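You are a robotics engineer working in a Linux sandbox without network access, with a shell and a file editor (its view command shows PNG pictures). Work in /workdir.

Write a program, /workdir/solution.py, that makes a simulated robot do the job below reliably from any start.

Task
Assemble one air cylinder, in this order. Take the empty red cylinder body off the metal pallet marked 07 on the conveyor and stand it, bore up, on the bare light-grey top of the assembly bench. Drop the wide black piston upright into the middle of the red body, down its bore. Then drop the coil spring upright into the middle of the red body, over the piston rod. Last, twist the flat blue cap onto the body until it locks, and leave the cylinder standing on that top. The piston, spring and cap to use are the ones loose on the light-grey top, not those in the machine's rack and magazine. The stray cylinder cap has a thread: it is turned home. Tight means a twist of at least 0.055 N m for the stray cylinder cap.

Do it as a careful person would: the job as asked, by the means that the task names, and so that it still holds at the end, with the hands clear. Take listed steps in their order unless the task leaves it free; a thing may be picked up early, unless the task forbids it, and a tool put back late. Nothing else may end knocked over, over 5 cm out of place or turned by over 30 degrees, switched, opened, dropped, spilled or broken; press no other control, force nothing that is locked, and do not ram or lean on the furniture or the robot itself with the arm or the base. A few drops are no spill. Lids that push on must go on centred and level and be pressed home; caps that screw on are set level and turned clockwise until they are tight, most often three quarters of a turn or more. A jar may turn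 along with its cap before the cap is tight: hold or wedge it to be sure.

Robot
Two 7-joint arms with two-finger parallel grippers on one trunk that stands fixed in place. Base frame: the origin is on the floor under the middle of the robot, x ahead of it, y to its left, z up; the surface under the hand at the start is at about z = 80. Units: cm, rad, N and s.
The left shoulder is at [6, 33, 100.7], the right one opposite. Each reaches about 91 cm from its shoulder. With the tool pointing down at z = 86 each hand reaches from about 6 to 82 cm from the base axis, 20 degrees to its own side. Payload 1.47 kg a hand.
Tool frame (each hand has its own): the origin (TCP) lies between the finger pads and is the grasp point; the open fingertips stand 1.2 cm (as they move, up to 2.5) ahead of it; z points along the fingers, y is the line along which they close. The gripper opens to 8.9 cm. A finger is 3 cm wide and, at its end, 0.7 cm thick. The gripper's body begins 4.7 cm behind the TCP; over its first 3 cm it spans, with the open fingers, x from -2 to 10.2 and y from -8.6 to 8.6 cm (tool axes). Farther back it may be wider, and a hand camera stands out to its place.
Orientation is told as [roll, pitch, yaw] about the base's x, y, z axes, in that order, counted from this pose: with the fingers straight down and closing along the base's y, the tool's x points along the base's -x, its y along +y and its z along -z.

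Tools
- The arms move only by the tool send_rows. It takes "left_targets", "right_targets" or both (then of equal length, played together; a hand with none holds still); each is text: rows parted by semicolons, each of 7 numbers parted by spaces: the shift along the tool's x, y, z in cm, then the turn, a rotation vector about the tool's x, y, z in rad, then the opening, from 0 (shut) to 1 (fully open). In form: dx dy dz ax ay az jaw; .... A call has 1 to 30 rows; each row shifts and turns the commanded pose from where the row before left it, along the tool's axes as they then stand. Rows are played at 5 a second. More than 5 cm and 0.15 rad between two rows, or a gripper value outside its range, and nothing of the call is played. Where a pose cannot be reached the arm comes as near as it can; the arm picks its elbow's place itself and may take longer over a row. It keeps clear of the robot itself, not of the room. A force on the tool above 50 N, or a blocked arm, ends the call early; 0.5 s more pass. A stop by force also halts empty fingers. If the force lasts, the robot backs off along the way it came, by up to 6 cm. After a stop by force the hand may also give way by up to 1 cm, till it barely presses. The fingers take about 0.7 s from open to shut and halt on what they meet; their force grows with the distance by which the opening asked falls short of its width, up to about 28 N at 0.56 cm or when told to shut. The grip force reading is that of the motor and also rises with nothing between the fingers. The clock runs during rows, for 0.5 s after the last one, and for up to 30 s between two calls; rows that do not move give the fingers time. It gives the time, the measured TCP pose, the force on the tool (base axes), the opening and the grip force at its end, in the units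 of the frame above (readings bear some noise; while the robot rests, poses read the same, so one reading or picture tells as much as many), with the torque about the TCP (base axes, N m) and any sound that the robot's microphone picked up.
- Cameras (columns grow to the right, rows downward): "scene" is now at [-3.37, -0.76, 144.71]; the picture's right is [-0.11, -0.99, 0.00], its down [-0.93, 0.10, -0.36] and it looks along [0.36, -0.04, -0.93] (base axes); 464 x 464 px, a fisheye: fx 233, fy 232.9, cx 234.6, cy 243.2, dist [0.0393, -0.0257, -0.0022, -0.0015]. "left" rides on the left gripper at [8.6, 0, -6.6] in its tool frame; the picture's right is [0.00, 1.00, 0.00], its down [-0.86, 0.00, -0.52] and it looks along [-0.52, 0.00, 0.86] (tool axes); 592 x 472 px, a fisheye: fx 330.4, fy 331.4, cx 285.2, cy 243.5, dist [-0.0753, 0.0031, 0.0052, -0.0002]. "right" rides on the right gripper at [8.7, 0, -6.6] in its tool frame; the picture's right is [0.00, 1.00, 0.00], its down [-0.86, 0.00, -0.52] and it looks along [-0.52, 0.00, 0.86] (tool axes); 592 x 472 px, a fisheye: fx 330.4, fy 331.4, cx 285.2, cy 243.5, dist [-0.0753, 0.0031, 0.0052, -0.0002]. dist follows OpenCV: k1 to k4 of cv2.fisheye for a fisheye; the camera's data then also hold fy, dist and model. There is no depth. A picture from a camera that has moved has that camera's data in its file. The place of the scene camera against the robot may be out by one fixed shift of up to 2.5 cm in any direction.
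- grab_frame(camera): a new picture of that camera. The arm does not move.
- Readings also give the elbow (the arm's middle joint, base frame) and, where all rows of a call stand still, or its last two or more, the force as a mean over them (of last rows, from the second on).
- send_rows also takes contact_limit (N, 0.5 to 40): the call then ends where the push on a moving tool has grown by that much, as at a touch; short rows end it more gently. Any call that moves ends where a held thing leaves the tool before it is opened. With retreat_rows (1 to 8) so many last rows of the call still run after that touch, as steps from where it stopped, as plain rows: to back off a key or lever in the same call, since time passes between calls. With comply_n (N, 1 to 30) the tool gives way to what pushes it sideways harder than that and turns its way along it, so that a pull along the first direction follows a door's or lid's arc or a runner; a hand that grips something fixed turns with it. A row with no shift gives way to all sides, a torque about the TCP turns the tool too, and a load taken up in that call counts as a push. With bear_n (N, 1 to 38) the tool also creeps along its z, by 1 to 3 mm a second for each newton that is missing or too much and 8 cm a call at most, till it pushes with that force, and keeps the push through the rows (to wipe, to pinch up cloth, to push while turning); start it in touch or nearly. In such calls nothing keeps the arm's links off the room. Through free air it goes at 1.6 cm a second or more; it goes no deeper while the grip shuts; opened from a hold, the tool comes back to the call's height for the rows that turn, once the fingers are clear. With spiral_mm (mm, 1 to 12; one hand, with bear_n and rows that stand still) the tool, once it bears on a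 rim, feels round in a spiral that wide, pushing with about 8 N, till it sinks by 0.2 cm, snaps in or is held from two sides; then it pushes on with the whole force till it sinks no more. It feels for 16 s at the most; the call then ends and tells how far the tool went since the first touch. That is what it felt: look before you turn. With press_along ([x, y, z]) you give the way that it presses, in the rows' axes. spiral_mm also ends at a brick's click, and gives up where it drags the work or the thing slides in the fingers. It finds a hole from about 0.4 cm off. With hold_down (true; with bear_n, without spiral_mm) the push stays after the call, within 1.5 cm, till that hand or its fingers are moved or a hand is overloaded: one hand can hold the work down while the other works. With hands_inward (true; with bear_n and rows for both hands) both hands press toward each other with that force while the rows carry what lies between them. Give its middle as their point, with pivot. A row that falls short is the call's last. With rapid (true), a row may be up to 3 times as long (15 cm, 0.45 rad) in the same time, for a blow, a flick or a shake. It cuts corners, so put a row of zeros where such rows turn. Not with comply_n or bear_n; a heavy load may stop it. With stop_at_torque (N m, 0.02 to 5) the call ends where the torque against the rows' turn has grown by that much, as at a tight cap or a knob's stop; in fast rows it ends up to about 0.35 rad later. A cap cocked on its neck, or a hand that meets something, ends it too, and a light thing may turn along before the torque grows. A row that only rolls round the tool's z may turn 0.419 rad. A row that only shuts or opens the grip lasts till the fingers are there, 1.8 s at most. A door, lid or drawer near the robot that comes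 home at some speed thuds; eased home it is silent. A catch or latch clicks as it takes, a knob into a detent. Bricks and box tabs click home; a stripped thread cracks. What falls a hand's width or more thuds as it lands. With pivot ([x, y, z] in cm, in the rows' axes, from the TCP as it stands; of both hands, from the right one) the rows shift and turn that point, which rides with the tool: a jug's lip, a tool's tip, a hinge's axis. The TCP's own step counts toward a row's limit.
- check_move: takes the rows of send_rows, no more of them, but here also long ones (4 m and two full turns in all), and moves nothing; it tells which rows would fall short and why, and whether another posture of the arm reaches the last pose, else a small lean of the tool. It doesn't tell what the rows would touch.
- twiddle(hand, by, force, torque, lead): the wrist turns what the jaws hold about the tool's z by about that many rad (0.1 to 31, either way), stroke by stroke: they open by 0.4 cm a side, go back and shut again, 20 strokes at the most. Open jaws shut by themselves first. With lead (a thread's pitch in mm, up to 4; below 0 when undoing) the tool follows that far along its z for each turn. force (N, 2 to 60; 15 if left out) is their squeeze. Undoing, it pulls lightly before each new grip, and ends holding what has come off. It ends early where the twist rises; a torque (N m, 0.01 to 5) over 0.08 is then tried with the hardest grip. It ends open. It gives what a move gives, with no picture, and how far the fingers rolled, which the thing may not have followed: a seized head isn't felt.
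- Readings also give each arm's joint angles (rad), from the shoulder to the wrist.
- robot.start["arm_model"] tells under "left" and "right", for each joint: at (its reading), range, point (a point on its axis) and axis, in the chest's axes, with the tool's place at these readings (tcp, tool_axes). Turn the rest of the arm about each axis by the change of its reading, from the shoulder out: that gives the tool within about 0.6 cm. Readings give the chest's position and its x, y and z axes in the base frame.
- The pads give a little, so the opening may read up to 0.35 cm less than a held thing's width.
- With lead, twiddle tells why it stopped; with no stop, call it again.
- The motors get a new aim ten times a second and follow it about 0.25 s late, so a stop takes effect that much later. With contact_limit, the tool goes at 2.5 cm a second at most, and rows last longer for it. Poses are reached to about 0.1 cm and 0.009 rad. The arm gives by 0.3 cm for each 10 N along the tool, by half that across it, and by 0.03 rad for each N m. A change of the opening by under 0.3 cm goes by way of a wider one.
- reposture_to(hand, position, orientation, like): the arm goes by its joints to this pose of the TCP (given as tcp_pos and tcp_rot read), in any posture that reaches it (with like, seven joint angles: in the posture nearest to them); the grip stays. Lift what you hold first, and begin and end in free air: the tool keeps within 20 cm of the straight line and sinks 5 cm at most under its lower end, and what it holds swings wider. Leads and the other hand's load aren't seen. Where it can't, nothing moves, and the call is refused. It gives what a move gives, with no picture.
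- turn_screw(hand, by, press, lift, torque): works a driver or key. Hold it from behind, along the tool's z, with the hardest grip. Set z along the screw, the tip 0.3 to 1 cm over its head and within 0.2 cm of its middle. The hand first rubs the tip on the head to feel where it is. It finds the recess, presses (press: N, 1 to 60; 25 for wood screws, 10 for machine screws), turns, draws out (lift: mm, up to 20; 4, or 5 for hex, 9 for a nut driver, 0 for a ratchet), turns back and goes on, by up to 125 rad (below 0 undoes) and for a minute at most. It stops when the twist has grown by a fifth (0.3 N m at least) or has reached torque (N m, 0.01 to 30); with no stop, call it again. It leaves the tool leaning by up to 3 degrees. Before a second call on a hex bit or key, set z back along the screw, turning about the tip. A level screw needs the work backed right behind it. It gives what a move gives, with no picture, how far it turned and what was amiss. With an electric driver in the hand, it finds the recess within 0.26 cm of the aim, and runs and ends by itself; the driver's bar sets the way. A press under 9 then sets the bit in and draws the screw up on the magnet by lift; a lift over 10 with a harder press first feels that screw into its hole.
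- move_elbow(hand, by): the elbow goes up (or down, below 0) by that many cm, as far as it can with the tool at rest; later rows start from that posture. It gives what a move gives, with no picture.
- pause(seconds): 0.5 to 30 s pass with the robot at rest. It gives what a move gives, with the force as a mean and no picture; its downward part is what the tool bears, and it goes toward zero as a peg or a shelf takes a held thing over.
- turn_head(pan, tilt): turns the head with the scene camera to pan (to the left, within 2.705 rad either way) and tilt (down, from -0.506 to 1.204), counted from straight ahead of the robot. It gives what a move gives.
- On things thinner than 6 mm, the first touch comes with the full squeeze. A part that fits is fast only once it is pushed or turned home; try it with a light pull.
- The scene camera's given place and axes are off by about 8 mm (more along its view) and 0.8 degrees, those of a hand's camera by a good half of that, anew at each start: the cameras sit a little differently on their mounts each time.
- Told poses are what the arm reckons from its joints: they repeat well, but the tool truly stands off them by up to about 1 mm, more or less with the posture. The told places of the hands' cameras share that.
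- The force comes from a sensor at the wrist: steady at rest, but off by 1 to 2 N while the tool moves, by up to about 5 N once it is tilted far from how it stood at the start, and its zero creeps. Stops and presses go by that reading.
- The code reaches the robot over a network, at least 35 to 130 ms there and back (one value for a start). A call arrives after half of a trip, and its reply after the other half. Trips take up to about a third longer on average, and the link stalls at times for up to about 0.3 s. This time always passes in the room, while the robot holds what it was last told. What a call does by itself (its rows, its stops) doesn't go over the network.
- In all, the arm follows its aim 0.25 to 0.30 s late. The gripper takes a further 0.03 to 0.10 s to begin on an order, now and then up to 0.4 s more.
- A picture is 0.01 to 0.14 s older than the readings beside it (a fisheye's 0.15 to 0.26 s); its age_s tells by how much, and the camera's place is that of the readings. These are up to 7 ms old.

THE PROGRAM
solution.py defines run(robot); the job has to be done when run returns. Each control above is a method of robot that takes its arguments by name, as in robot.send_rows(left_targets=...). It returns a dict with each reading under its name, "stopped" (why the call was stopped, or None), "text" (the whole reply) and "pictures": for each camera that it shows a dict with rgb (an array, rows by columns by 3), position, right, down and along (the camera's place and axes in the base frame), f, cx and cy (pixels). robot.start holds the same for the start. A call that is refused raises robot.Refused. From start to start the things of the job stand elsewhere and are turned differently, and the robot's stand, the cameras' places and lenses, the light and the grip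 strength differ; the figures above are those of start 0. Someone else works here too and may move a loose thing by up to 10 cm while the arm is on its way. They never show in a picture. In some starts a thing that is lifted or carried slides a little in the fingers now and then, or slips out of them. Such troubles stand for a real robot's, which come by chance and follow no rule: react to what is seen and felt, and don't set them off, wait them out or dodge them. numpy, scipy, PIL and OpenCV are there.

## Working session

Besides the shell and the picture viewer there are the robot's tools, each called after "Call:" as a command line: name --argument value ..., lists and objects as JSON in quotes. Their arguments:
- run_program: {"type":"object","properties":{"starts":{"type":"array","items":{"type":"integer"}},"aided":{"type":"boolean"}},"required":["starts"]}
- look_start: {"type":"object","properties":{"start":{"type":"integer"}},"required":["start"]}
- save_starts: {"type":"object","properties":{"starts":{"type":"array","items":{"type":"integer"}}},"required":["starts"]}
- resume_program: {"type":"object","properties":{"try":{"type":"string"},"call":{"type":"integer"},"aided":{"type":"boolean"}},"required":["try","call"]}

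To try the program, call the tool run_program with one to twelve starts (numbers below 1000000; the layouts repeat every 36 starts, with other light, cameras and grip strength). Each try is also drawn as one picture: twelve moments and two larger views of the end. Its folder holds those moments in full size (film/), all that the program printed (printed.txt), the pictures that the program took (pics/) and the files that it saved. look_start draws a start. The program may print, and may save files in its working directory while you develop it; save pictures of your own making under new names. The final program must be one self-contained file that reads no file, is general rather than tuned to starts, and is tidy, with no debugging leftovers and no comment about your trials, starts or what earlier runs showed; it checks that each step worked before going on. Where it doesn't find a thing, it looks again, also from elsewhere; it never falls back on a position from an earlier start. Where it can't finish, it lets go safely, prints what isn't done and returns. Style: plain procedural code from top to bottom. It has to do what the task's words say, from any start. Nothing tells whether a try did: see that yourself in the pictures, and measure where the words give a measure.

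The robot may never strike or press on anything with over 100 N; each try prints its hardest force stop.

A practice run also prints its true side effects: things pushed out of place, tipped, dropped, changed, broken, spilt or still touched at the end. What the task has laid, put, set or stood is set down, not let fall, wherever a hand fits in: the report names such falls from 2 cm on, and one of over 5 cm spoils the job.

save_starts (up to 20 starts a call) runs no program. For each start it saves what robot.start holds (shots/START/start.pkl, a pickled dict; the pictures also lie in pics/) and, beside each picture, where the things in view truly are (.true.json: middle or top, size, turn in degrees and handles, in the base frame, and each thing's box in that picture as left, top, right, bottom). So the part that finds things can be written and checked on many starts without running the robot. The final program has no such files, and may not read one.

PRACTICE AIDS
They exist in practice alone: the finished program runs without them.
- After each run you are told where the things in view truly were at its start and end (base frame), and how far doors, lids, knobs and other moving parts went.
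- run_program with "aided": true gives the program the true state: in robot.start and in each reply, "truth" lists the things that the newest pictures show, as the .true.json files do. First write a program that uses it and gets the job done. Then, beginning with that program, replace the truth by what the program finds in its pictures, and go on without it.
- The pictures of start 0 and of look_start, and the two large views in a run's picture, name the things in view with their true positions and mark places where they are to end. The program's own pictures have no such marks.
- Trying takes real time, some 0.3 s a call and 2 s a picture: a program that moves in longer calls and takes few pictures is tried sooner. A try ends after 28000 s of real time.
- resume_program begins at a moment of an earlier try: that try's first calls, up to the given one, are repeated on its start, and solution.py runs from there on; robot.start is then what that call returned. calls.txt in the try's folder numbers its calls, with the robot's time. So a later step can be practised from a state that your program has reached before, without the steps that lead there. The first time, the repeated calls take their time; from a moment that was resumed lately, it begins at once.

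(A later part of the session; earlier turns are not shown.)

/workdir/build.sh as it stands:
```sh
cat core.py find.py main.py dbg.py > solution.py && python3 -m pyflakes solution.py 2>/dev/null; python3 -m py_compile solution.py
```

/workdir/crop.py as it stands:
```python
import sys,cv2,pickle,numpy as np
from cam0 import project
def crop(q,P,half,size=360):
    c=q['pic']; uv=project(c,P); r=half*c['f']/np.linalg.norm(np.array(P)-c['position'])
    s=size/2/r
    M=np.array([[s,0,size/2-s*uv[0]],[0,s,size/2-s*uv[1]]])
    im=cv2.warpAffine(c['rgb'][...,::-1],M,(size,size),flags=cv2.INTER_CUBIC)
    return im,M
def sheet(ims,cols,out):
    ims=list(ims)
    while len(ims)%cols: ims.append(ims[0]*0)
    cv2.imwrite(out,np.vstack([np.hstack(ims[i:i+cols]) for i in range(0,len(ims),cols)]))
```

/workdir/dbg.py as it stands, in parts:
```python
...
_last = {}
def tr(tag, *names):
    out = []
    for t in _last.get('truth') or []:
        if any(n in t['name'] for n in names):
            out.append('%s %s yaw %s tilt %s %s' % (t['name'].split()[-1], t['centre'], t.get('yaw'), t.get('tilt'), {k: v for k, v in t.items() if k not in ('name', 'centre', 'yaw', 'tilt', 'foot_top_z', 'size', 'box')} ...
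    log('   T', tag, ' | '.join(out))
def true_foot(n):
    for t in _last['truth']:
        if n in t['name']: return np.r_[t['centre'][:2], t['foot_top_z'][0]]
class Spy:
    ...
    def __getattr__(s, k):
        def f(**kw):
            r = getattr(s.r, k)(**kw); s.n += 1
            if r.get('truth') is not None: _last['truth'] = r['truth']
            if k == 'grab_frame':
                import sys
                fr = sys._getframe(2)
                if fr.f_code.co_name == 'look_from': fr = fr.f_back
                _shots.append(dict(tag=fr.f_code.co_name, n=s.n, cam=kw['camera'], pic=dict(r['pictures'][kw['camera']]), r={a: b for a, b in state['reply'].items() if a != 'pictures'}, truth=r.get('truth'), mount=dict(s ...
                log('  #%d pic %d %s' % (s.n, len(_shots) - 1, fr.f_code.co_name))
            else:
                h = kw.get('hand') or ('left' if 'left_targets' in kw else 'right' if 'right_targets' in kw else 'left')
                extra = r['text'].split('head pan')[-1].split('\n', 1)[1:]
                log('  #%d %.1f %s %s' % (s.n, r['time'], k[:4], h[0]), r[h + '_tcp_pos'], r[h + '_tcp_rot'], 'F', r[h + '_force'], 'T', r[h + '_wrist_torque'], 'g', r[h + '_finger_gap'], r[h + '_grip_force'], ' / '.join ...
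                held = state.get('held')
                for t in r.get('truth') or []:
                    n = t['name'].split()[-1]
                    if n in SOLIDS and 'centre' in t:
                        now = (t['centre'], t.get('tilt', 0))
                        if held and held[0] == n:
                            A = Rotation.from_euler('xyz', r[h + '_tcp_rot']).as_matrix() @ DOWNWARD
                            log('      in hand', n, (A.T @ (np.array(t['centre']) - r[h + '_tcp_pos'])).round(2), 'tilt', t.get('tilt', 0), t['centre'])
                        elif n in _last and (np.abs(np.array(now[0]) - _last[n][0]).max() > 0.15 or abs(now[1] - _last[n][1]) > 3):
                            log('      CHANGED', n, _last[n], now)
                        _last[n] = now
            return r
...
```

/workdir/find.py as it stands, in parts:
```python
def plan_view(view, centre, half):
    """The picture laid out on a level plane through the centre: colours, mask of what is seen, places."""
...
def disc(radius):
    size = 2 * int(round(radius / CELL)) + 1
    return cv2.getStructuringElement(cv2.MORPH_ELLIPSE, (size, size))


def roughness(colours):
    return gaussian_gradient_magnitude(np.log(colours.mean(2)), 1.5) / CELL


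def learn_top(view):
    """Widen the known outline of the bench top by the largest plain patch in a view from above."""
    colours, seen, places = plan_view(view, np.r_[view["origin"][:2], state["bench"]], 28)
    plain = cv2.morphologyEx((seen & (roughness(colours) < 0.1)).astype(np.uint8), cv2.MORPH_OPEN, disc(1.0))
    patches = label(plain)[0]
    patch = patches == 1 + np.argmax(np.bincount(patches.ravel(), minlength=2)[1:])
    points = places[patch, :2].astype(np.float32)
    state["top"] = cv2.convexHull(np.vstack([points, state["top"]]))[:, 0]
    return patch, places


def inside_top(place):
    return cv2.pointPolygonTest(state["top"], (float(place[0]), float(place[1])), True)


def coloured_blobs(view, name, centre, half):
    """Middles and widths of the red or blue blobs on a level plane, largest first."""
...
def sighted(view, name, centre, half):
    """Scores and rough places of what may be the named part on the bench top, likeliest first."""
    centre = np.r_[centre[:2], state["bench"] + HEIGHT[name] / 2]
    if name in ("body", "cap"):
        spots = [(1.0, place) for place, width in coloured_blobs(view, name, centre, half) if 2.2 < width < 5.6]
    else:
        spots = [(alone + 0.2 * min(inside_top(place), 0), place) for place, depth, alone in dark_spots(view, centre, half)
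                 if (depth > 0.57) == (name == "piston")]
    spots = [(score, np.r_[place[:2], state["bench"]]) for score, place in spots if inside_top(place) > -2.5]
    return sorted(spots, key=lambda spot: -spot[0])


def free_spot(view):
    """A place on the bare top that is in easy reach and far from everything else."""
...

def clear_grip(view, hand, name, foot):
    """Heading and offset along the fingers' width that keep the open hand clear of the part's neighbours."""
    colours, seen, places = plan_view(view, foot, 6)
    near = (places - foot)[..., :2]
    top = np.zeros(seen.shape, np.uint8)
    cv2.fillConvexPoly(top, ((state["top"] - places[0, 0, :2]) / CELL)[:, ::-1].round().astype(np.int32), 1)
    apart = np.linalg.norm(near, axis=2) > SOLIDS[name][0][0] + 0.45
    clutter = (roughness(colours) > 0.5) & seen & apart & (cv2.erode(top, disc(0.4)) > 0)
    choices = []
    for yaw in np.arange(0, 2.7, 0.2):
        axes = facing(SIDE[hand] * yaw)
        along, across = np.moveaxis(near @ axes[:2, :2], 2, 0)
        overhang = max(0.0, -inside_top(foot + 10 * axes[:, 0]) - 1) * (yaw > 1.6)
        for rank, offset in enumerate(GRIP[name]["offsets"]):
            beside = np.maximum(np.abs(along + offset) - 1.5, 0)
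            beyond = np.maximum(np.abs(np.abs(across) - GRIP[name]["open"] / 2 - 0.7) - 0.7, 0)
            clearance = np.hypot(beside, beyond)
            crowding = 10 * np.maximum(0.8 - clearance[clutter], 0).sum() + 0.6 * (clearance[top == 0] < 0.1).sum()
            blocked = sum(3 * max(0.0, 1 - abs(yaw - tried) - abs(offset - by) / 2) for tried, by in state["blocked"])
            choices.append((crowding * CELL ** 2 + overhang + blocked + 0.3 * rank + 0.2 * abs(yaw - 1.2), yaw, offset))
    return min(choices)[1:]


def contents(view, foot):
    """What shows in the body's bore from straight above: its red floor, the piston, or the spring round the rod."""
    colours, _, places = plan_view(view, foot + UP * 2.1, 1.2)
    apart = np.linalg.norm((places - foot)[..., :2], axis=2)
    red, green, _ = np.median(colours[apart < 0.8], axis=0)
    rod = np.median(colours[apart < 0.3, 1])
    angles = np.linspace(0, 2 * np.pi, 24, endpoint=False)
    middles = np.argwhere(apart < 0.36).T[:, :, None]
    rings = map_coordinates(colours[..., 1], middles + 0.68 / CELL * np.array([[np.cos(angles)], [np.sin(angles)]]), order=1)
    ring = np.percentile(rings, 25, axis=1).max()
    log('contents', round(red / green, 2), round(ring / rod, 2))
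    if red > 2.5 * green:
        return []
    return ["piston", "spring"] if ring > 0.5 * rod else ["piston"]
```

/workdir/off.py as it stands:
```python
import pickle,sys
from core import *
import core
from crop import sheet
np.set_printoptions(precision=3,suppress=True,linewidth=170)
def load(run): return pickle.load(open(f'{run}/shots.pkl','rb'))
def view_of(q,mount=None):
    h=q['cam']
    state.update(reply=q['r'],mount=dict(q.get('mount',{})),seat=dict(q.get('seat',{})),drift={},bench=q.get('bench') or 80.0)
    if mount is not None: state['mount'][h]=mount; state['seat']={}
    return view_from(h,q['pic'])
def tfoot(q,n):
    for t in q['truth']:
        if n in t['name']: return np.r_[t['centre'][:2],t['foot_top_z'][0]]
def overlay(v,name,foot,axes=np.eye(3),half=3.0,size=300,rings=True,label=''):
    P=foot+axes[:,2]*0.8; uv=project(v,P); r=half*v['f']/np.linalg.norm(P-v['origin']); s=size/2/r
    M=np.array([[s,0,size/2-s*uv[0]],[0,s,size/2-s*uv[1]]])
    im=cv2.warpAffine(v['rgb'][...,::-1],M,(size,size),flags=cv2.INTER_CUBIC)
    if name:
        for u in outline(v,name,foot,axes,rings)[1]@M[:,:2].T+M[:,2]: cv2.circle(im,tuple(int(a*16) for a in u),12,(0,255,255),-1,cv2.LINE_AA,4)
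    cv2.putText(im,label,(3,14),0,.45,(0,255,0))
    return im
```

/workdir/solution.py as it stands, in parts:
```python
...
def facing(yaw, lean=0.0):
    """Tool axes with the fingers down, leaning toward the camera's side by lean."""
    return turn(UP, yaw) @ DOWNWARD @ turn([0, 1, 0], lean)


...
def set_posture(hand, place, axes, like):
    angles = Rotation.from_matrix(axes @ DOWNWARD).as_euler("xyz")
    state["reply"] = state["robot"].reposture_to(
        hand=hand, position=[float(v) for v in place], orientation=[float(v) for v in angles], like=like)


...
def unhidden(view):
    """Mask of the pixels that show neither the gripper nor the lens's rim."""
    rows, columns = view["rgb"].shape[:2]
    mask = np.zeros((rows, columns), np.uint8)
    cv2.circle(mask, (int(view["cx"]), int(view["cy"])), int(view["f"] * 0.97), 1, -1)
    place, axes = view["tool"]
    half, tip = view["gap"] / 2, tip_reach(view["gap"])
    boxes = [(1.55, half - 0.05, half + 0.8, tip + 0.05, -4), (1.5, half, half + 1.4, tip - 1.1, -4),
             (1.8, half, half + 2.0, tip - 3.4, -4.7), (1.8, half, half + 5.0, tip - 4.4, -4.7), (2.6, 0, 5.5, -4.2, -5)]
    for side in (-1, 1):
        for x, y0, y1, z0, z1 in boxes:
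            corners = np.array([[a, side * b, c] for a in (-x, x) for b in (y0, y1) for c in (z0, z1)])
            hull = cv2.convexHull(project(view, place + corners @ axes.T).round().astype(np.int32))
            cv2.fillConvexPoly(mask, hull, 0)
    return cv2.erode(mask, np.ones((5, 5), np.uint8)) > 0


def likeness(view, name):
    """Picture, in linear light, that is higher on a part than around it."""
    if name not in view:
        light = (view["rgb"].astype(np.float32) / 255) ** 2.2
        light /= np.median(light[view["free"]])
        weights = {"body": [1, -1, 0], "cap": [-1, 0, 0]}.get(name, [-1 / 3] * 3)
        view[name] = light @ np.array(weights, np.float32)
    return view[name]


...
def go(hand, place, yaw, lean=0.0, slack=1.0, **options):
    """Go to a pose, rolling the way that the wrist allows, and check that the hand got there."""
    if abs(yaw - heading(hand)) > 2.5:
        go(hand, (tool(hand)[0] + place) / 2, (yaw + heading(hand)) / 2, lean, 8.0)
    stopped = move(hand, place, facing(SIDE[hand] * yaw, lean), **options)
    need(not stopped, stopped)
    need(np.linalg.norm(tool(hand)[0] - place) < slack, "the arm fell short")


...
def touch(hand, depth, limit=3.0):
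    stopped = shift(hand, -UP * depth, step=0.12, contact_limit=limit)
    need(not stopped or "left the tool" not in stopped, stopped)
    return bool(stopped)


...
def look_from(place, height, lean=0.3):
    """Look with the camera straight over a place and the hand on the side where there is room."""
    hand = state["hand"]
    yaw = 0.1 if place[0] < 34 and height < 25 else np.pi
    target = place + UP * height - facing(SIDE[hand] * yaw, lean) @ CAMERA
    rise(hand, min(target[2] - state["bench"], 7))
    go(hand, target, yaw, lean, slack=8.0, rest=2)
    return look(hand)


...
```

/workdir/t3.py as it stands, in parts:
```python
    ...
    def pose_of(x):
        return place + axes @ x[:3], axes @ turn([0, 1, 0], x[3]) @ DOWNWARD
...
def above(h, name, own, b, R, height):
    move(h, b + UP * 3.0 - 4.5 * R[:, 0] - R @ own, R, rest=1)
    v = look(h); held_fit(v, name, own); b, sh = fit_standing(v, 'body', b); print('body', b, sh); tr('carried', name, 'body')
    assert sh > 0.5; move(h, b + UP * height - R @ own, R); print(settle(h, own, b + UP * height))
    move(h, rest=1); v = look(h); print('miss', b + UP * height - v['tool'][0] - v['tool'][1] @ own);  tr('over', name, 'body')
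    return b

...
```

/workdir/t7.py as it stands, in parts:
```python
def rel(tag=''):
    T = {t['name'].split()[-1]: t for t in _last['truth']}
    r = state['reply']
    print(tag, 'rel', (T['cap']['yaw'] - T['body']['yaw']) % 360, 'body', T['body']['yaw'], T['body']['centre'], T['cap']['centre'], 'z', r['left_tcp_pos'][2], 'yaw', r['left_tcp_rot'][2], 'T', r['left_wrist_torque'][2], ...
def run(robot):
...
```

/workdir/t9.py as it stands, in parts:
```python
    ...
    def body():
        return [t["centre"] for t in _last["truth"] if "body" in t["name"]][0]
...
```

```bash
cd /workdir; mkdir -p old; cp core.py find.py main.py off.py dbg.py old/; cat > core.py <<'EOF'
"""Assembles one air cylinder with the left hand and its camera. Lengths are in cm, angles in rad."""
import numpy as np
import cv2
from scipy.ndimage import gaussian_filter1d, gaussian_gradient_magnitude, label, map_coordinates
from scipy.optimize import least_squares
from scipy.spatial.transform import Rotation

UP = np.array([0.0, 0.0, 1.0])
DOWNWARD = np.diag([-1.0, 1.0, -1.0])
CAMERA = np.array([8.6, 0.0, -6.6])
FULL_GAP = 8.88
CELL = 0.1
ATTEMPTS = 7

# Each part as coaxial cylinders (radius, bottom, top) over its foot. "cylinder" is the cap on the body.
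SOLIDS = {
    "body": [(1.99, 0.0, 2.47)],
    "piston": [(0.975, 0.0, 0.45), (0.39, 0.45, 2.05)],
    "spring": [(0.75, 0.0, 1.4)],
    "cap": [(2.0, 0.43, 0.8)],
    "cylinder": [(2.0, 2.53, 2.9)],
}
# Edges on the body's top (radius, height, 1 where the red lies inside the edge).
RINGS = {"body": [(1.225, 2.43, 1), (1.07, 2.43, -1), (1.73, 2.47, -1)]}
# Height at which a part shows in a view from above.
LEVEL = {"body": 1.2, "piston": 0.5, "spring": 0.7, "cap": 0.6, "cylinder": 2.7}
# Width in the fingers, opening on the way down, height of the fingertips, places along the fingers' width.
GRIP = {
    "body": {"width": 4.0, "open": 5.6, "tips": 0.9, "offsets": (0.0,)},
    "piston": {"width": 0.77, "open": 2.6, "tips": 1.25, "offsets": (0.7, 0.0, -0.8)},
    "spring": {"width": 1.48, "open": 2.4, "tips": 0.7, "offsets": (0.7, 0.0, -0.8)},
    "cap": {"width": 4.0, "open": 5.0, "tips": 0.47, "offsets": (0.0,)},
}
state = {}


def need(condition, otherwise):
    if not condition:
        raise RuntimeError(otherwise)


# ---------------------------------------------------------------- the arm

def turn(axis, angle):
    return Rotation.from_rotvec(np.asarray(axis, float) * angle).as_matrix()


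def facing(yaw, lean=0.0):
    """Tool axes with the fingers down, leaning toward the camera's side by lean."""
    return turn(UP, yaw) @ DOWNWARD @ turn([0, 1, 0], lean)


def finger_gap():
    return state["reply"]["left_finger_gap"]


def tip_reach(gap):
    """How far the fingertips stand ahead of the TCP at an opening."""
    return np.sqrt(5.5 ** 2 - (gap / 2 - 0.9) ** 2) - 2.97


def tool():
    axes = Rotation.from_euler("xyz", state["reply"]["left_tcp_rot"]).as_matrix() @ DOWNWARD
    return np.array(state["reply"]["left_tcp_pos"]) + state["drift"], axes


def heading():
    across = tool()[1][:, 1]
    return (np.arctan2(-across[0], across[1]) + 0.6) % (2 * np.pi) - 0.6


def tip_height():
    return tool()[0][2] - tip_reach(finger_gap())


def play(rows, **options):
    """Send rows of six numbers with the present opening. Gives the reason of a stop, or None."""
    for first in range(0, len(rows), 30):
        text = "; ".join(" ".join("%.5f" % v for v in [*row, state["jaw"]]) for row in rows[first:first + 30])
        state["reply"] = state["robot"].send_rows(left_targets=text, **options)
        if state["reply"]["stopped"]:
            return state["reply"]["stopped"]
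    return None


def move(place=None, axes=None, gap=None, step=4.0, rest=0, **options):
    start, begin = tool()
    way = np.zeros(3) if place is None else place - start
    spin = np.zeros(3) if axes is None else Rotation.from_matrix(begin.T @ axes).as_rotvec()
    if gap is not None:
        state["jaw"] = gap / FULL_GAP
    count = int(max(1, np.ceil(np.linalg.norm(way) / step), np.ceil(np.linalg.norm(spin) / 0.14)))
    rows = [[*((begin @ turn(spin, i / count)).T @ way / count), *(spin / count)] for i in range(count)]
    return play(rows + [[0] * 6] * rest, **options)


def go(place, yaw, lean=0.0, slack=1.0, **options):
    """Go to a pose, rolling the way that the wrist allows, and check that the hand got there."""
    if abs(yaw - heading()) > 2.5:
        go((tool()[0] + place) / 2, (yaw + heading()) / 2, lean, 8.0)
    stopped = move(place, facing(yaw, lean), **options)
    need(not stopped, stopped)
    need(np.linalg.norm(tool()[0] - place) < slack, "the arm fell short")


def rise(height):
    place = tool()[0]
    if place[2] < state["bench"] + height - 0.5:
        move(np.r_[place[:2], state["bench"] + height], step=2.0)


def touch(depth, limit=3.0):
    """Sink slowly by at most the depth. Tells whether something was felt."""
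    stopped = move(tool()[0] - UP * depth, step=0.12, contact_limit=limit)
    need(not stopped or "left the tool" not in stopped, stopped)
    return bool(stopped)


def twist(angles, force, **options):
    """Roll clockwise, row by row, while pushing down."""
    return play([[0, 0, 0, 0, 0, angle] for angle in angles], bear_n=force, **options)


def set_posture(hand, place, axes, like):
    angles = Rotation.from_matrix(axes @ DOWNWARD).as_euler("xyz")
    state["reply"] = state["robot"].reposture_to(hand=hand, position=place, orientation=angles.tolist(), like=like)


# ---------------------------------------------------------------- the camera

def told_axes(picture):
    u, _, vt = np.linalg.svd(np.stack([picture["right"], picture["down"], picture["along"]], 1))
    return u @ vt


def mounted(picture, error):
    """A picture with its camera's place and axes corrected by a shift and a turn."""
    told = told_axes(picture)
    return dict(picture, origin=picture["position"] + told @ error[:3], axes=told @ turn(error[3:], 1))


def project(view, points):
    local = (np.asarray(points) - view["origin"]) @ view["axes"]
    radius = np.hypot(local[..., 0], local[..., 1]) + 1e-9
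    angle = np.arctan2(radius, local[..., 2])
    scale = angle * np.polyval([*view["dist"][::-1], 1.0], angle ** 2) / radius
    return local[..., :2] * scale[..., None] * [view["f"], view["fy"]] + [view["cx"], view["cy"]]


def unhidden(view):
    """Mask of the pixels that show neither the gripper nor the lens's rim."""
    mask = np.zeros(view["rgb"].shape[:2], np.uint8)
    cv2.circle(mask, (int(view["cx"]), int(view["cy"])), int(view["f"] * 0.97), 1, -1)
    place, axes = view["tool"]
    half, tip = finger_gap() / 2, tip_reach(finger_gap())
    boxes = [(1.55, half - 0.05, half + 0.8, tip + 0.05, -4), (1.5, half, half + 1.4, tip - 1.1, -4),
             (1.8, half, half + 2.0, tip - 3.4, -4.7), (1.8, half, half + 5.0, tip - 4.4, -4.7),
             (2.6, 0, 5.5, -4.2, -5)]
    for side in (-1, 1):
        for x, y0, y1, z0, z1 in boxes:
            corners = np.array([[a, side * b, c] for a in (-x, x) for b in (y0, y1) for c in (z0, z1)])
            hull = cv2.convexHull(project(view, place + corners @ axes.T).round().astype(np.int32))
            cv2.fillConvexPoly(mask, hull, 0)
    return cv2.erode(mask, np.ones((5, 5), np.uint8)) > 0


def look():
    """Take a picture, and bring the tool's reading in line with the camera's told place."""
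    picture = state["robot"].grab_frame(camera="left")["pictures"]["left"]
    view = mounted(picture, state["mount"])
    view["tool"] = tool()
    if state["seat"]:
        seat, seat_axes = state["seat"]
        axes = told_axes(picture) @ seat_axes.T
        view["tool"] = picture["position"] - axes @ seat, axes
        state["drift"] = view["tool"][0] - state["reply"]["left_tcp_pos"]
    view["free"] = unhidden(view)
    return view


def look_from(place, height, lean=0.3):
    """Look with the camera straight over a place and the hand on the side where there is room."""
    yaw = 0.1 if place[0] < 34 and height < 25 else np.pi
    target = place + UP * height - facing(yaw, lean) @ CAMERA
    rise(min(target[2] - state["bench"], 7))
    go(target, yaw, lean, slack=8.0, rest=2)
    return look()


# ---------------------------------------------------------------- fitting outlines

def likeness(view, name):
    """Picture, in linear light, that is higher on a part than around it."""
    if name not in view:
        light = (view["rgb"].astype(np.float32) / 255) ** 2.2
        light /= np.median(light[view["free"]])
        weights = {"body": [1, -1, 0], "cap": [-1, 0, 0], "cylinder": [-1, 0, 0]}.get(name, [-1 / 3] * 3)
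        view[name] = light @ np.array(weights, np.float32)
    return view[name]


def outline(view, name, foot, axes, rings):
    """Points of a part's visible edges: in its own axes, in the picture, and normals that point off the part."""
    angles = np.linspace(0, 2 * np.pi, 72, endpoint=False)
    pieces = [(r, z0, z1, 1) for r, z0, z1 in SOLIDS[name]]
    if rings:
        pieces += [(r, z, z, sign) for r, z, sign in RINGS.get(name, [])]
    loops = []
    for r, z0, z1, sign in pieces:
        own = np.vstack([np.c_[r * np.cos(angles), r * np.sin(angles), np.full(72, z)] for z in (z0, z1)])
        pixels = project(view, foot + own @ axes.T)
        order = cv2.convexHull(pixels.astype(np.float32), returnPoints=False)[:, 0]
        order = np.r_[order, order[0]]
        way = np.r_[0, np.cumsum(np.linalg.norm(np.diff(pixels[order], axis=0), axis=1))]
        at = np.linspace(0, way[-1], max(20, int(way[-1] / 3)), endpoint=False)
        table = np.c_[own, pixels][order]
        here, ahead, behind = (np.stack([np.interp((at + d) % way[-1], way, column) for column in table.T], 1)
                               for d in (0, 1.5, -1.5))
        normal = sign * (ahead - behind)[:, [4, 3]] * [1, -1]
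        loops.append(np.c_[here, normal / np.linalg.norm(normal, axis=1)[:, None]])
    solids = [loop[:, 3:5].astype(np.float32) for loop in loops[:len(SOLIDS[name])]]
    for i in range(len(solids)):
        for other in solids[:i] + solids[i + 1:]:
            loops[i] = loops[i][[cv2.pointPolygonTest(other, (u, v), True) < -1.5 for u, v in loops[i][:, 3:5]]]
    points = np.vstack(loops)
    seen = map_coordinates(view["free"].astype(np.uint8), points[:, [4, 3]].T, order=0) > 0
    return points[seen, :3], points[seen, 3:5], points[seen, 5:]


def edges(view, name, foot, axes, reach, rings):
    """Measured edges near the expected ones: own points, normals, places along the normals, number looked for."""
    own, pixels, normal = outline(view, name, foot, axes, rings)
    picture = likeness(view, name)
    steps = np.arange(-reach - 2, reach + 2.01, 0.25)
    profile = 0
    for aside in (-1, 0, 1):
        spots = pixels[:, None] + steps[:, None] * normal[:, None] + aside * (normal[:, ::-1] * [-1, 1])[:, None]
        profile = profile + map_coordinates(picture, [spots[..., 1], spots[..., 0]], order=1, mode="nearest") / 3
    fall = -4 * gaussian_filter1d(profile, 3, axis=1, order=1, mode="nearest")
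    peak = (fall[:, 8:-8] >= fall[:, 7:-9]) & (fall[:, 8:-8] >= fall[:, 9:-7])
    strength = fall[:, 8:-8] * peak
    if name == "spring":
        # Of the coil's many edges the outermost strong one is its outline.
        strength = (strength > 0.45 * strength.max(1, keepdims=True, initial=0)) * np.arange(1, peak.shape[1] + 1)
    best, each = np.argmax(strength, 1) + 8, np.arange(len(own))
    before, top, after = (fall[each, best + d] for d in (-1, 0, 1))
    offset = steps[best] + 0.125 * np.clip((before - after) / np.minimum(before - 2 * top + after, -1e-6), -1, 1)
    good = peak[each, best - 8] & (top > 0.012)
    return own[good], normal[good], ((pixels * normal).sum(1) + offset)[good], len(own)


def fit(view, name, pose_of, guess, reaches=(8, 4, 2), stiffness=0.1):
    """Fit the numbers of pose_of to a part's edges. Gives them and the share of the outline that agrees."""
    numbers, share = np.r_[guess, 0.0], 0.0
    for reach in reaches:
        own, normal, found, sought = edges(view, name, *pose_of(numbers[:-1]), reach, reach < 5)
        if len(own) < 8:
            return numbers[:-1], 0.0

        def misses(x):
            foot, axes = pose_of(x[:-1])
            return (project(view, foot + own @ axes.T) * normal).sum(1) - found - x[-1]

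        numbers = least_squares(lambda x: np.r_[misses(x), stiffness * (x[:-1] - guess), 4 * x[-1]], numbers,
                                loss="cauchy", f_scale=max(0.4, reach / 5)).x
        share = (np.abs(misses(numbers)) < 0.9).sum() / sought
    return numbers[:-1], share


def fit_standing(view, name, foot):
    """Foot of an upright part near a rough place of known height, and the share of its outline that agrees."""
    fits = [fit(view, name, lambda x: (np.r_[x, foot[2]], np.eye(3)), foot[:2] + aside)
            for aside in ((0, 0), (0.35, 0), (-0.35, 0), (0, 0.35), (0, -0.35))]
    place, share = max(fits, key=lambda result: result[1])
    return np.r_[place, foot[2]], share


def fit_upright(view, name, foot, stiffness):
    """The same for an upright part of unknown height."""
    return fit(view, name, lambda x: (x, np.eye(3)), foot, (10, 6, 4, 2), stiffness)
EOF
python3 - <<'EOF'
f=open('old/find.py').read()
f=f.replace('HEIGHT[name] / 2','LEVEL[name]').replace('if name in ("body", "cap"):','if name not in ("piston", "spring"):')
f=f.replace('    return patch, places\n','')
a=f.index('def clear_grip'); b=f.index('def contents')
f=f[:a]+'''def clear_grip(view, name, foot):
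    """Yaw and offset along the fingers' width that keep the open hand clear of the part's neighbours."""
    colours, seen, places = plan_view(view, foot, 6)
    near = (places - foot)[..., :2]
    top = np.zeros(seen.shape, np.uint8)
    cv2.fillConvexPoly(top, ((state["top"] - places[0, 0, :2]) / CELL)[:, ::-1].round().astype(np.int32), 1)
    outside = cv2.distanceTransform(1 - top, cv2.DIST_L2, 5) * CELL
    apart = np.linalg.norm(near, axis=2) > SOLIDS[name][0][0] + 0.45
    clutter = (roughness(colours) > 0.5) & seen & apart & (cv2.erode(top, disc(0.4)) > 0)
    choices = []
    for yaw in np.arange(0, 2.7, 0.2):
        axes = facing(yaw)
        along, across = np.moveaxis(near @ axes[:2, :2], 2, 0)
        overhang = max(0.0, -inside_top(foot + 10 * axes[:, 0]) - 1) * (yaw > 1.6)
        for rank, offset in enumerate(GRIP[name]["offsets"]):
            beside = np.maximum(np.abs(along + offset) - 1.5, 0)
            beyond = np.maximum(np.abs(np.abs(across) - GRIP[name]["open"] / 2 - 0.7) - 0.7, 0)
            clearance = np.hypot(beside, beyond)
            crowding = 10 * np.maximum(0.8 - clearance[clutter], 0).sum() * CELL ** 2 + outside[clearance == 0].max()
            tried = sum(3 * max(0.0, 1 - abs(yaw - at) - abs(offset - by) / 2) for at, by in state["blocked"])
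            choices.append((crowding + overhang + tried + 0.3 * rank + 0.2 * abs(yaw - 1.2), yaw, offset))
    return min(choices)[1:]


'''+f[b:]
f='\n\n# ---------------------------------------------------------------- finding things\n'+f[1:]
open('find.py','w').write(f)
EOF
cat > main.py <<'EOF'


def body_seen(view):
    """Foot of the red body on the conveyor, from its size in a view from above, or None."""
    for place, width in coloured_blobs(view, "body", view["origin"] - UP * 20, 22):
        top = view["origin"] + (place - view["origin"]) * 4.0 / width
        if top[2] > state["bench"] + 8:
            foot, share = fit_upright(view, "body", top - UP * 2.3, 0.3)
            log('body seen', top, foot, share)
            if share > 0.5:
                return foot
    return None


def survey(name):
    """Look over the bench top from one place after another. Gives the likeliest places of a part."""
    spots = []
    for x, y in ((46, 12), (38, -6), (56, 0), (34, 20), (46, -16)):
        view = look_from(np.array([x, y, state["bench"]]), 34, 0.4)
        learn_top(view)
        spots += sighted(view, name, view["origin"], 26)
        if any(score > (0.2 if name == "piston" else 0.6) for score, _ in spots):
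            break
    return [place for score, place in sorted(spots, key=lambda spot: -spot[0]) if score > 0][:4]


def inspect(name, place):
    """Look closely at a place. Gives the foot of the part that stands there, or None, and the view."""
    view = look_from(place, 16)
    for score, rough in sighted(view, name, place, 8)[:2]:
        foot, share = fit_standing(view, name, rough)
        log('inspect', name, round(score, 2), foot, share)
        if share > 0.55:
            if np.linalg.norm(foot - place) > 1.5:
                view = look_from(foot, 16)
                foot, share = fit_standing(view, name, foot)
            return (foot if share > 0.55 else None), view
    return None, view


def locate(name, expected=None):
    """Foot of a part on the bench top and a view from straight above it."""
    foot, view = (None, None) if expected is None else inspect(name, expected)
    places = survey(name) if foot is None else []
    while foot is None and places:
        foot, view = inspect(name, places.pop(0))
    need(foot is not None, "the %s is not to be seen standing on the bench top" % name)
    return foot, view


def look_into_body():
    state["body"], view = locate("body", state["body"])
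    return contents(view, state["body"])


def calibrate(foot):
    """Find how the camera sits on its mount from several views of the cap."""
    views, seen = [], []
    for yaw, back, height in ((2.9, 0, 11), (2.0, 3, 8), (1.4, 7, 7), (0.7, 4, 7), (0.1, 0, 6.5)):
        go(foot + UP * height - back * facing(yaw)[:, 0], yaw, slack=3.0, gap=FULL_GAP, rest=2)
        views.append(look())
        spots = sighted(views[-1], "cap", foot, 6)
        need(spots, "the cap has been moved")
        place, share = fit_upright(views[-1], "cap", spots[0][1], 1.0)
        need(share > 0.4, "the cap is not clear to see")
        seen.append(edges(views[-1], "cap", place, np.eye(3), 2, False))

    def misses(x):
        return [(project(mounted(view, x[:6]), own + np.r_[x[6:8], foot[2]]) * normal).sum(1) - found - x[8]
                for view, (own, normal, found, _) in zip(views, seen)]

    x = np.r_[np.zeros(6), foot[:2], 0.0]
    for loss in ("linear", "cauchy"):
        x = least_squares(lambda x: np.r_[np.concatenate(misses(x)), x[:3], 60 * x[3:6]], x, loss=loss, f_scale=0.5).x
    worst = sorted(np.median(np.abs(miss)) for miss in misses(x))
    log('calibrated', round(worst[-1], 2), x[:6])
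    need(worst[-1] < 0.6, "the views of the cap do not agree")
    terms = np.vstack([np.c_[view["tool"][1], np.eye(3)[:, :2]] for view in views])
    seat = np.linalg.lstsq(terms, np.concatenate([view["position"] - view["tool"][0] for view in views]), rcond=None)[0]
    seat_axes = Rotation.from_matrix([view["tool"][1].T @ told_axes(view) for view in views]).mean().as_matrix()
    state["mount"], state["seat"] = x[:6], (seat[:3], seat_axes)


# ---------------------------------------------------------------- handling parts

def holds(name):
    return state["jaw"] == 0 and abs(finger_gap() - GRIP[name]["width"]) < 0.3


def held_foot():
    place, axes = tool()
    return place + axes @ state["held"][1]


def held_height():
    return held_foot()[2] - state["bench"]


def grasp(name, foot):
    """Shut the fingers on a part, which centres it between them, and note where its foot is in the tool's axes."""
    move(gap=0)
    need(holds(name), "the %s was missed" % name)
    place, axes = tool()
    state["held"] = name, axes.T @ (foot - place) * [1, 0, 1]
    log('own', axes.T @ (foot - place))


def carry(foot, yaw, lean=0.0, step=3.0, **options):
    name, own = state["held"]
    go(foot - facing(yaw, lean) @ own, yaw, lean, step=step, **options)
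    need(holds(name), "the %s slipped out of the fingers" % name)


def release():
    name, state["held"] = state["held"][0], None
    move(gap=GRIP[name]["width"] + 1.0)
    move(tool()[0] + UP * 2.0, step=1.0)


def set_down(spot):
    name = state["held"][0]
    move(tool()[0] + (spot - held_foot()) * [1, 1, 0], step=3.0)
    need(holds(name), "the %s slipped out of the fingers" % name)
    move(tool()[0] + UP * (1.0 - held_height()), contact_limit=4)
    need(holds(name), "the %s slipped out of the fingers" % name)
    need(held_height() < 1.8 and touch(2.0), "the %s did not meet the bench" % name)
    need(holds(name), "the %s slipped out of the fingers" % name)
    release()


def take_from_conveyor():
    """Grip the body on its pallet and bring it over the bench. Gives the hand's yaw and lean, or None."""
    yaw, lean = np.pi, 0.26
    rise(20)
    go(np.array([50, 20, state["bench"] + 30]), yaw, 0.4, gap=6.0)
    foot, places = None, [(65, 36), (52, 36), (74, 40)]
    while foot is None and places:
        foot = body_seen(look_from(np.r_[places.pop(0), state["bench"]], 42, 0.4))
    if foot is None:
        go(np.array([46, 14, state["bench"] + 30]), yaw, 0.4)
        return None
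    foot = body_seen(look_from(foot, 16.5, lean))
    need(foot is not None, "the body has been moved")
    place = foot + UP * 1.15 - facing(yaw, lean)[:, 2] * tip_reach(4.0)
    go(place + UP * 3.5, yaw, lean)
    move(place, contact_limit=4)
    need(tool()[0][2] < place[2] + 0.5, "the fingers met something over the pallet")
    grasp("body", foot)
    carry(foot + UP * 2.0, yaw, lean, step=1.0)
    carry(np.array([49, 18, foot[2] + 2.0]), yaw, lean)
    return yaw, lean


def pick(name, foot, view):
    """Grip a part that stands on the bench and lift it over the body's height. Gives the hand's yaw and lean."""
    grip = GRIP[name]
    yaw, offset = clear_grip(view, name, foot)
    log('grip', round(yaw, 1), offset)
    aside = -offset * facing(yaw)[:, 0]
    go(foot + aside + UP * 6.5, yaw, gap=grip["open"] + 1.5, rest=2)
    view = look()
    foot, share = fit_standing(view, name, foot)
    log('over', name, foot, round(share, 2))
    need(share > 0.45, "the %s has been moved" % name)
    go(foot + aside + UP * 6.0, yaw, gap=grip["open"])
    if not move(foot + aside + UP * (tip_reach(grip["open"]) + 0.4), contact_limit=3):
        touch(0.8)
    if tip_height() > foot[2] + 0.3:
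        state["blocked"].append((yaw, offset))
    need(abs(tip_height() - foot[2]) < 0.3, "the fingers did not reach the bench beside the %s" % name)
    log('floor', round(tip_height() - foot[2], 2))
    foot = fit_standing(view, name, np.r_[foot[:2], tip_height()])[0]
    go(foot + aside + UP * (grip["tips"] + tip_reach(grip["width"])), yaw)
    grasp(name, foot)
    state["spare"] = foot
    carry(foot + UP * 3.1, yaw, step=1.0)
    return yaw, 0.0


def hover(yaw):
    """Carry the held part beside the body, find the body anew and bring the part over its bore."""
    carry(state["body"] + UP * 3.1 - 4.8 * facing(yaw)[:, 0], yaw, rest=2)
    foot, share = fit_standing(look(), "body", state["body"])
    log('body', foot, round(share, 2))
    need(share > 0.5, "the body has been moved")
    state["body"] = foot
    carry(foot + UP * 3.0, yaw, step=1.6)


def enter_bore(name, yaw):
    """Lower the held part into the bore. Where it meets the rim, lift it a little and try close by."""
    for hop in range(14):
        carry(state["body"] + UP * 2.7 + turn(UP, 2.4 * hop) @ [0.02 * hop, 0, 0], yaw)
        touch(GRIP[name]["tips"] + 0.55, 2.0)
        log('depth (%d)' % hop, round(held_height(), 2))
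        need(holds(name), "the %s slipped out of the fingers" % name)
        if held_height() < 2.05:
            return
        need(held_height() < 2.62, "the %s has slid in the fingers" % name)
        move(tool()[0] + UP * 0.25)
    raise RuntimeError("the %s did not enter the bore" % name)


def let_go():
    """Set down what the hand still holds, lift the hand clear and open it."""
    move()
    for aside in ((0, 0, 0), (-5, 0, 0), (0, -5, 0)):
        if state["held"] and holds(state["held"][0]):
            try:
                move(tool()[0] + UP * max(0.0, 3.1 - held_height()), step=1.0)
                set_down(state["spare"] + aside)
            except RuntimeError:
                move()
    if state["jaw"] == 0:
        move(gap=min(finger_gap() + 1.0, FULL_GAP))
    state["held"] = None
    move(tool()[0] + UP * 2.0, step=1.0)
    rise(8)
    move(gap=FULL_GAP)


# ---------------------------------------------------------------- the steps

def prepare():
    """Bring the arms into easy postures, feel the height of the bench top and calibrate the camera."""
    rise(20)
    set_posture("right", [30.0, -38.0, 115.0], facing(-1.57), [0, -0.3, 0, 1.4, 0, 1.6, -1.5])
    set_posture("left", [42.0, 12.0, 110.0], facing(np.pi, 0.4), [0.5, 0, 0, 1.8, 0, 1.3, 0.5])
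    view = look_from(np.array([46, 12, state["bench"]]), 34, 0.4)
    learn_top(view)
    state["spare"] = free_spot(view)
    places = [place for _, place in sighted(view, "cap", view["origin"], 26)] or survey("cap")
    need(places, "the cap is not to be seen on the bench top")
    go(state["spare"] + UP * 7, 2.4, gap=4.0)
    go(state["spare"] + UP * 3.5, 2.4, contact_limit=4)
    need(touch(2.5) and abs(tip_height() - state["bench"]) < 0.6, "the bench top was not felt")
    state["bench"] = tip_height()
    spots = sighted(look_from(places[0], 18), "cap", places[0], 12)
    need(spots, "the cap has been moved")
    calibrate(spots[0][1])


def stand_body():
    pose = take_from_conveyor() if state["body"] is None else None
    state["body"] = state["spare"]
    if pose is None:
        pose = pick("body", *locate("body"))
    carry(np.array([34, 8, state["bench"] + 3.5]), *pose, rest=1)
    state["body"] = state["spare"] = free_spot(look())
    set_down(state["body"])
    need(not look_into_body(), "the body is not empty")


def drop_in(name):
    if name not in look_into_body():
        pick(name, *locate(name))
        hover(1.2)
        enter_bore(name, 1.2)
        release()
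        need(name in look_into_body(), "the %s does not show in the bore" % name)


def screw_cap_on():
    """Set the cap level on the body, push till its thread takes and turn it by the rim till the body follows."""
    if inspect("cylinder", state["body"])[0] is not None:
        return
    need(len(look_into_body()) == 2, "piston and spring do not show in the bore")
    pick("cap", *locate("cap"))
    hover(2.4)
    carry(state["body"] + UP * 2.8, 2.4)
    touch(0.8)
    log('depth', round(held_height(), 2))
    twist([0] * 4, 8)
    log('depth', round(held_height(), 2))
    need(holds("cap") and held_height() < 2.27, "the cap did not take")
    twist([0.1] * 9, 8)
    state["body"] = np.r_[held_foot()[:2], state["bench"]]
    release()


def tighten_cap():
    """Press the cylinder onto the bench with the fingertips, so that the body holds, and turn the cap tight."""
    state["body"] = locate("cylinder", state["body"])[0]
    go(state["body"] + UP * 6.4, 2.4, gap=1.4)
    need(touch(1.5), "the cap was not felt")
    log('top', round(tip_height() - state['bench'], 2))
    twist([0] * 8 + [0.03] * 4, 24)
    stopped = twist([0] * 4 + [0.03] * 25, 24, stop_at_torque=0.08)
    need(stopped and "torque" in stopped, "the cap's twist stayed low")
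    move(tool()[0] + UP * 0.6)
    need(touch(1.5) and abs(tip_height() - state["bench"] - 2.9) < 0.18, "the cap does not sit home on the body")
    log('top', round(tip_height() - state['bench'], 2))
    locate("cylinder", state["body"])


def persist(step, *arguments):
    """Run a step until its own checks pass."""
    state["blocked"] = []
    for attempt in range(ATTEMPTS):
        try:
            if attempt:
                let_go()
            step(*arguments)
            return True
        except (RuntimeError, state["robot"].Refused) as trouble:
            print("%s: %s" % (step.__name__, str(trouble).split(";")[0]))
            log('TROUBLE', trouble)
    return False


def run(robot):
    state.update(robot=robot, reply=robot.start, jaw=1.0, mount=np.zeros(6), seat=None, drift=np.zeros(3),
                 bench=80.0, top=np.zeros((0, 2), np.float32), held=None, body=None)
    steps = [("finding the bench and the parts", prepare), ("standing the body on the bench", stand_body),
             ("dropping the piston in", drop_in, "piston"), ("dropping the spring in", drop_in, "spring"),
             ("screwing the cap on", screw_cap_on), ("tightening the cap", tighten_cap)]
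    while steps and persist(*steps[0][1:]):
        steps.pop(0)
    let_go()
    rise(20)
    print("Not done: " + ", ".join(step[0] for step in steps) if steps else "The cylinder is assembled.")
EOF
python3 - <<'EOF'
d=open('/workdir/dbg.py').read()
d=d.replace("mount=dict(state['mount']), seat=dict(state['seat'])","mount=state['mount'], seat=state['seat']")
open('/workdir/dbg.py','w').write(d)
o=open('/workdir/off.py').read()
a=o.index('def view_of'); b=o.index('def tfoot')
o=o[:a]+'''class _R:
    def grab_frame(s,camera): return {'pictures':{'left':s.pic}}
def log(*a): pass
def view_of(q):
    m,s=q['mount'],q['seat']
    if isinstance(m,dict): m,s=m.get('left',np.zeros(6)),s.get('left')
    r=_R(); r.pic=q['pic']
    state.update(robot=r,reply=q['r'],mount=m,seat=s,drift=np.zeros(3),bench=q.get('bench') or 80.0,top=q.get('top'),blocked=[])
    return look()
'''+o[b:]
open('/workdir/off.py','w').write(o)
EOF
sh build.sh; cat > t10.py <<'EOF'
def lay(name, spot, yaw):
    foot, view = locate(name)
    w = GRIP[name]["width"] if name != "piston" else 0.77
    a = facing(np.pi, -0.35)
    tips = {"spring": 1.0, "piston": 1.4, "body": 1.2}[name]
    go(foot + UP * 8, 1.2, -0.35, gap=GRIP[name]["open"])
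    go(foot + UP * tips - facing(1.2, -0.35)[:, 2] * tip_reach(w), 1.2, -0.35, step=1.0)
    grasp(name, foot)
    rise(9)
    go(np.r_[spot, state["bench"] + 7], yaw, 1.05)
    touch(7)
    move(gap=w + 2, rest=2); state["held"] = None
    rise(12)
    tr('laid', name)


def run(robot):
    state.update(robot=robot, reply=robot.start, jaw=1.0, mount=np.zeros(6), seat=None, drift=np.zeros(3),
                 bench=80.0, top=np.zeros((0, 2), np.float32), held=None, body=None)
    persist(prepare); persist(stand_body)
    lay("body", (36, 4), 2.6); lay("spring", (44, 18), 3.5); lay("piston", (46, 6), 2.2)
    look_from(np.array([46, 12, state["bench"]]), 34, 0.4)
    for n in ("body", "spring", "piston"):
        t = [t for t in _last["truth"] if n in t["name"]][0]; print(t["name"], t["centre"], t.get("tilt"), t["yaw"])
    T = {n: true_foot(n) for n in ("body", "spring", "piston")}
    for n, p in T.items():
        look_from(p, 16)
        go(p + UP * 6.5, 1.2, gap=5, rest=2); look()
    rise(20)
EOF
cat core.py find.py main.py t10.py dbg.py > solution.py; python3 -m pyflakes solution.py
```

```text
python3.13: No module named pyflakes
```

Call:
run_program --starts '[1010]' --aided true

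```text
start 1010: the program crashed; ended at 98 s after 60 calls; force stops 0; side effects: body red tipped; picture: runs/019_start1010/film.png
truly, at the start (base frame, cm): wide-bore cylinder body middle [64.8, 36.5, 98.1], turned -78.0 degrees; bench top top [36.5, -37.3, 80.0], turned -90.0 degrees; wide piston middle [34.4, 11.8, 81.0], turned -77.0 degrees; coil spring middle [40.9, -10.4, 80.7], turned 163.0 degrees; stray cylinder cap middle [48.5, -2.3, 80.4], turned -90.0 degrees
truly, at the end (base frame, cm): wide-bore cylinder body middle [37.4, 3.2, 82.0], turned 59.0 degrees; bench top top [36.5, -37.3, 80.0], turned -90.0 degrees; wide piston middle [34.4, 11.8, 81.0], turned -77.0 degrees; coil spring middle [40.9, -10.4, 80.7], turned 163.0 degrees; stray cylinder cap middle [48.5, -2.3, 80.4], turned -90.0 degrees; right plug front thumb screw middle [63.4, -18.8, 86.0], turned to 0.0 degrees (shut 0.0, open 270.0); right signal plug middle [65.7, -18.8, 85.1], turned -90.0 degrees; right plug rear thumb screw middle [68.0, -18.8, 86.0], turned to 0.0 degrees (shut 0.0, open 270.0); right signal cable middle [69.1, -16.1, 86.2]; gauge lever middle [60.6, -47.3, 94.0], turned to -0.0 degrees (shut 0.0, open 55.0); left signal plug middle [65.7, 16.7, 85.1], turned -90.0 degrees; gauge zero key middle [66.0, -51.7, 96.1], slid to -0.0 (shut 0.0, open 0.3); left signal cable middle [69.0, 20.1, 85.8]
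truly, parts that move: gauge lever turns from 0 (shut) to 55 (open) degrees: -0 at the start, -0 to -0 on the way, -0 at the end; left plug front thumb screw turns from 0 (shut) to 270 (open) degrees: 0 at the start, 0 to 0 on the way, 0 at the end; left plug rear thumb screw turns from 0 (shut) to 270 (open) degrees: 0 at the start, 0 to 0 on the way, 0 at the end; right plug front thumb screw turns from 0 (shut) to 270 (open) degrees: 0 at the start, 0 to 0 on the way, 0 at the end; right plug rear thumb screw turns from 0 (shut) to 270 (open) degrees: 0 at the start, 0 to 0 on the way, 0 at the end; spring shuttle slides from 0 (shut) to 76 (open) mm: 0 at the start, 0 to 0 on the way, 0 at the end; right clamp knob turns from 0 (shut) to 90 (open) degrees: 0 at the start, 0 to 0 on the way, 0 at the end; stopper pin slides from 0 (shut) to 17 (open) mm: 0 at the start, 0 to 0 on the way, 0 at the end
Traceback (most recent call last):
  File "solution.py", line 809, in run
    _run(Spy(robot))
    ~~~~^^^^^^^^^^^^
  File "solution.py", line 752, in run
    lay("body", (36, 4), 2.6); lay("spring", (44, 18), 3.5); lay("piston", (46, 6), 2.2)
                               ~~~^^^^^^^^^^^^^^^^^^^^^^^^^
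  File "solution.py", line 737, in lay
    go(foot + UP * 8, 1.2, -0.35, gap=GRIP[name]["open"])
    ~~^^^^^^^^^^^^^^^^^^^^^^^^^^^^^^^^^^^^^^^^^^^^^^^^^^^
  File "solution.py", line 103, in go
    need(np.linalg.norm(tool()[0] - place) < slack, "the arm fell short")
    ~~~~^^^^^^^^^^^^^^^^^^^^^^^^^^^^^^^^^^^^^^^^^^^^^^^^^^^^^^^^^^^^^^^^^
  File "solution.py", line 39, in need
    raise RuntimeError(otherwise)
RuntimeError: the arm fell short
```

```bash
cd /workdir; sed -i 's/1\.2, -0\.35/0.1, -0.35/g' t10.py; cat core.py find.py main.py t10.py dbg.py > solution.py
```

```text
(no output)
```

Call:
run_program --starts '[1010]' --aided true

```text
start 1010: the program crashed; ended at 75 s after 50 calls; force stops 0; side effects: none; picture: runs/020_start1010/film.png
truly, at the start (base frame, cm): wide-bore cylinder body middle [64.8, 36.5, 98.1], turned -78.0 degrees; bench top top [36.5, -37.3, 80.0], turned -90.0 degrees; wide piston middle [34.4, 11.8, 81.0], turned -77.0 degrees; coil spring middle [40.9, -10.4, 80.7], turned 163.0 degrees; stray cylinder cap middle [48.5, -2.3, 80.4], turned -90.0 degrees
truly, at the end (base frame, cm): wide-bore cylinder body middle [35.2, 4.7, 81.2], turned -76.0 degrees; bench top top [36.5, -37.3, 80.0], turned -90.0 degrees; wide piston middle [34.4, 11.8, 81.0], turned -77.0 degrees; coil spring middle [40.9, -10.4, 80.7], turned 163.0 degrees; stray cylinder cap middle [48.5, -2.3, 80.4], turned -90.0 degrees; left signal plug middle [65.7, 16.7, 85.1], turned -90.0 degrees; left signal cable middle [69.0, 20.1, 85.8]; right plug front thumb screw middle [63.4, -18.8, 86.0], turned to 0.0 degrees (shut 0.0, open 270.0); right signal plug middle [65.7, -18.8, 85.1], turned -90.0 degrees; right signal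 cable middle [69.1, -16.1, 86.2]; gauge lever middle [60.6, -47.3, 94.0], turned to -0.0 degrees (shut 0.0, open 55.0); right plug rear thumb screw middle [68.0, -18.8, 86.0], turned to 0.0 degrees (shut 0.0, open 270.0); gauge zero key middle [66.0, -51.7, 96.1], slid to -0.0 (shut 0.0, open 0.3); workpiece pallet middle [70.5, 39.8, 95.4], turned -90.0 degrees
truly, parts that move: gauge lever turns from 0 (shut) to 55 (open) degrees: -0 at the start, -0 to -0 on the way, -0 at the end; left plug front thumb screw turns from 0 (shut) to 270 (open) degrees: 0 at the start, 0 to 0 on the way, 0 at the end; left plug rear thumb screw turns from 0 (shut) to 270 (open) degrees: 0 at the start, 0 to 0 on the way, 0 at the end; right plug front thumb screw turns from 0 (shut) to 270 (open) degrees: 0 at the start, 0 to 0 on the way, 0 at the end; right plug rear thumb screw turns from 0 (shut) to 270 (open) degrees: 0 at the start, 0 to 0 on the way, 0 at the end; spring shuttle slides from 0 (shut) to 76 (open) mm: 0 at the start, 0 to 0 on the way, 0 at the end; stopper pin slides from 0 (shut) to 17 (open) mm: 0 at the start, 0 to 0 on the way, 0 at the end; left clamp knob turns from 0 (shut) to 90 (open) degrees: 0 at the start, 0 to 0 on the way, 0 at the end
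Traceback (most recent call last):
  File "solution.py", line 809, in run
    _run(Spy(robot))
    ~~~~^^^^^^^^^^^^
  File "solution.py", line 752, in run
    lay("body", (36, 4), 2.6); lay("spring", (44, 18), 3.5); lay("piston", (46, 6), 2.2)
    ~~~^^^^^^^^^^^^^^^^^^^^^^
  File "solution.py", line 739, in lay
    grasp(name, foot)
    ~~~~~^^^^^^^^^^^^
  File "solution.py", line 512, in grasp
    need(holds(name), "the %s was missed" % name)
    ~~~~^^^^^^^^^^^^^^^^^^^^^^^^^^^^^^^^^^^^^^^^^
  File "solution.py", line 39, in need
    raise RuntimeError(otherwise)
RuntimeError: the body was missed
```

```bash
cd /workdir; tail -7 runs/020_start1010/log.txt | cut -c1-220
```

```text
  #46 pic 12 inspect
inspect body 1.0 [41.964  8.27  80.021] 0.9304635761589404
  #47 69.4 send l [38.82, 8.24, 87.63] [0.0, -0.351, 1.625] F [1.0, 0.2, -0.3] T [-0.02, 0.14, 0.05] g 4.99 0.1 
  #48 72.2 send l [41.9, 8.29, 88.05] [-0.005, -0.349, 0.098] F [-0.2, -0.2, -0.7] T [0.02, -0.07, 0.02] g 5.6 0.2 
  #49 73.8 send l [41.08, 8.13, 83.45] [0.004, -0.349, 0.098] F [-0.1, -0.4, -0.5] T [0.06, -0.04, 0.02] g 5.6 0.0 
      CHANGED body ([41.9, 8.3, 81.2], 0) ([35.2, 4.7, 81.2], 0)
  #50 75.1 send l [41.02, 8.22, 83.44] [0.004, -0.347, 0.098] F [0.0, -0.3, -0.4] T [0.04, -0.02, 0.02] g 0.0 23.0 
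```

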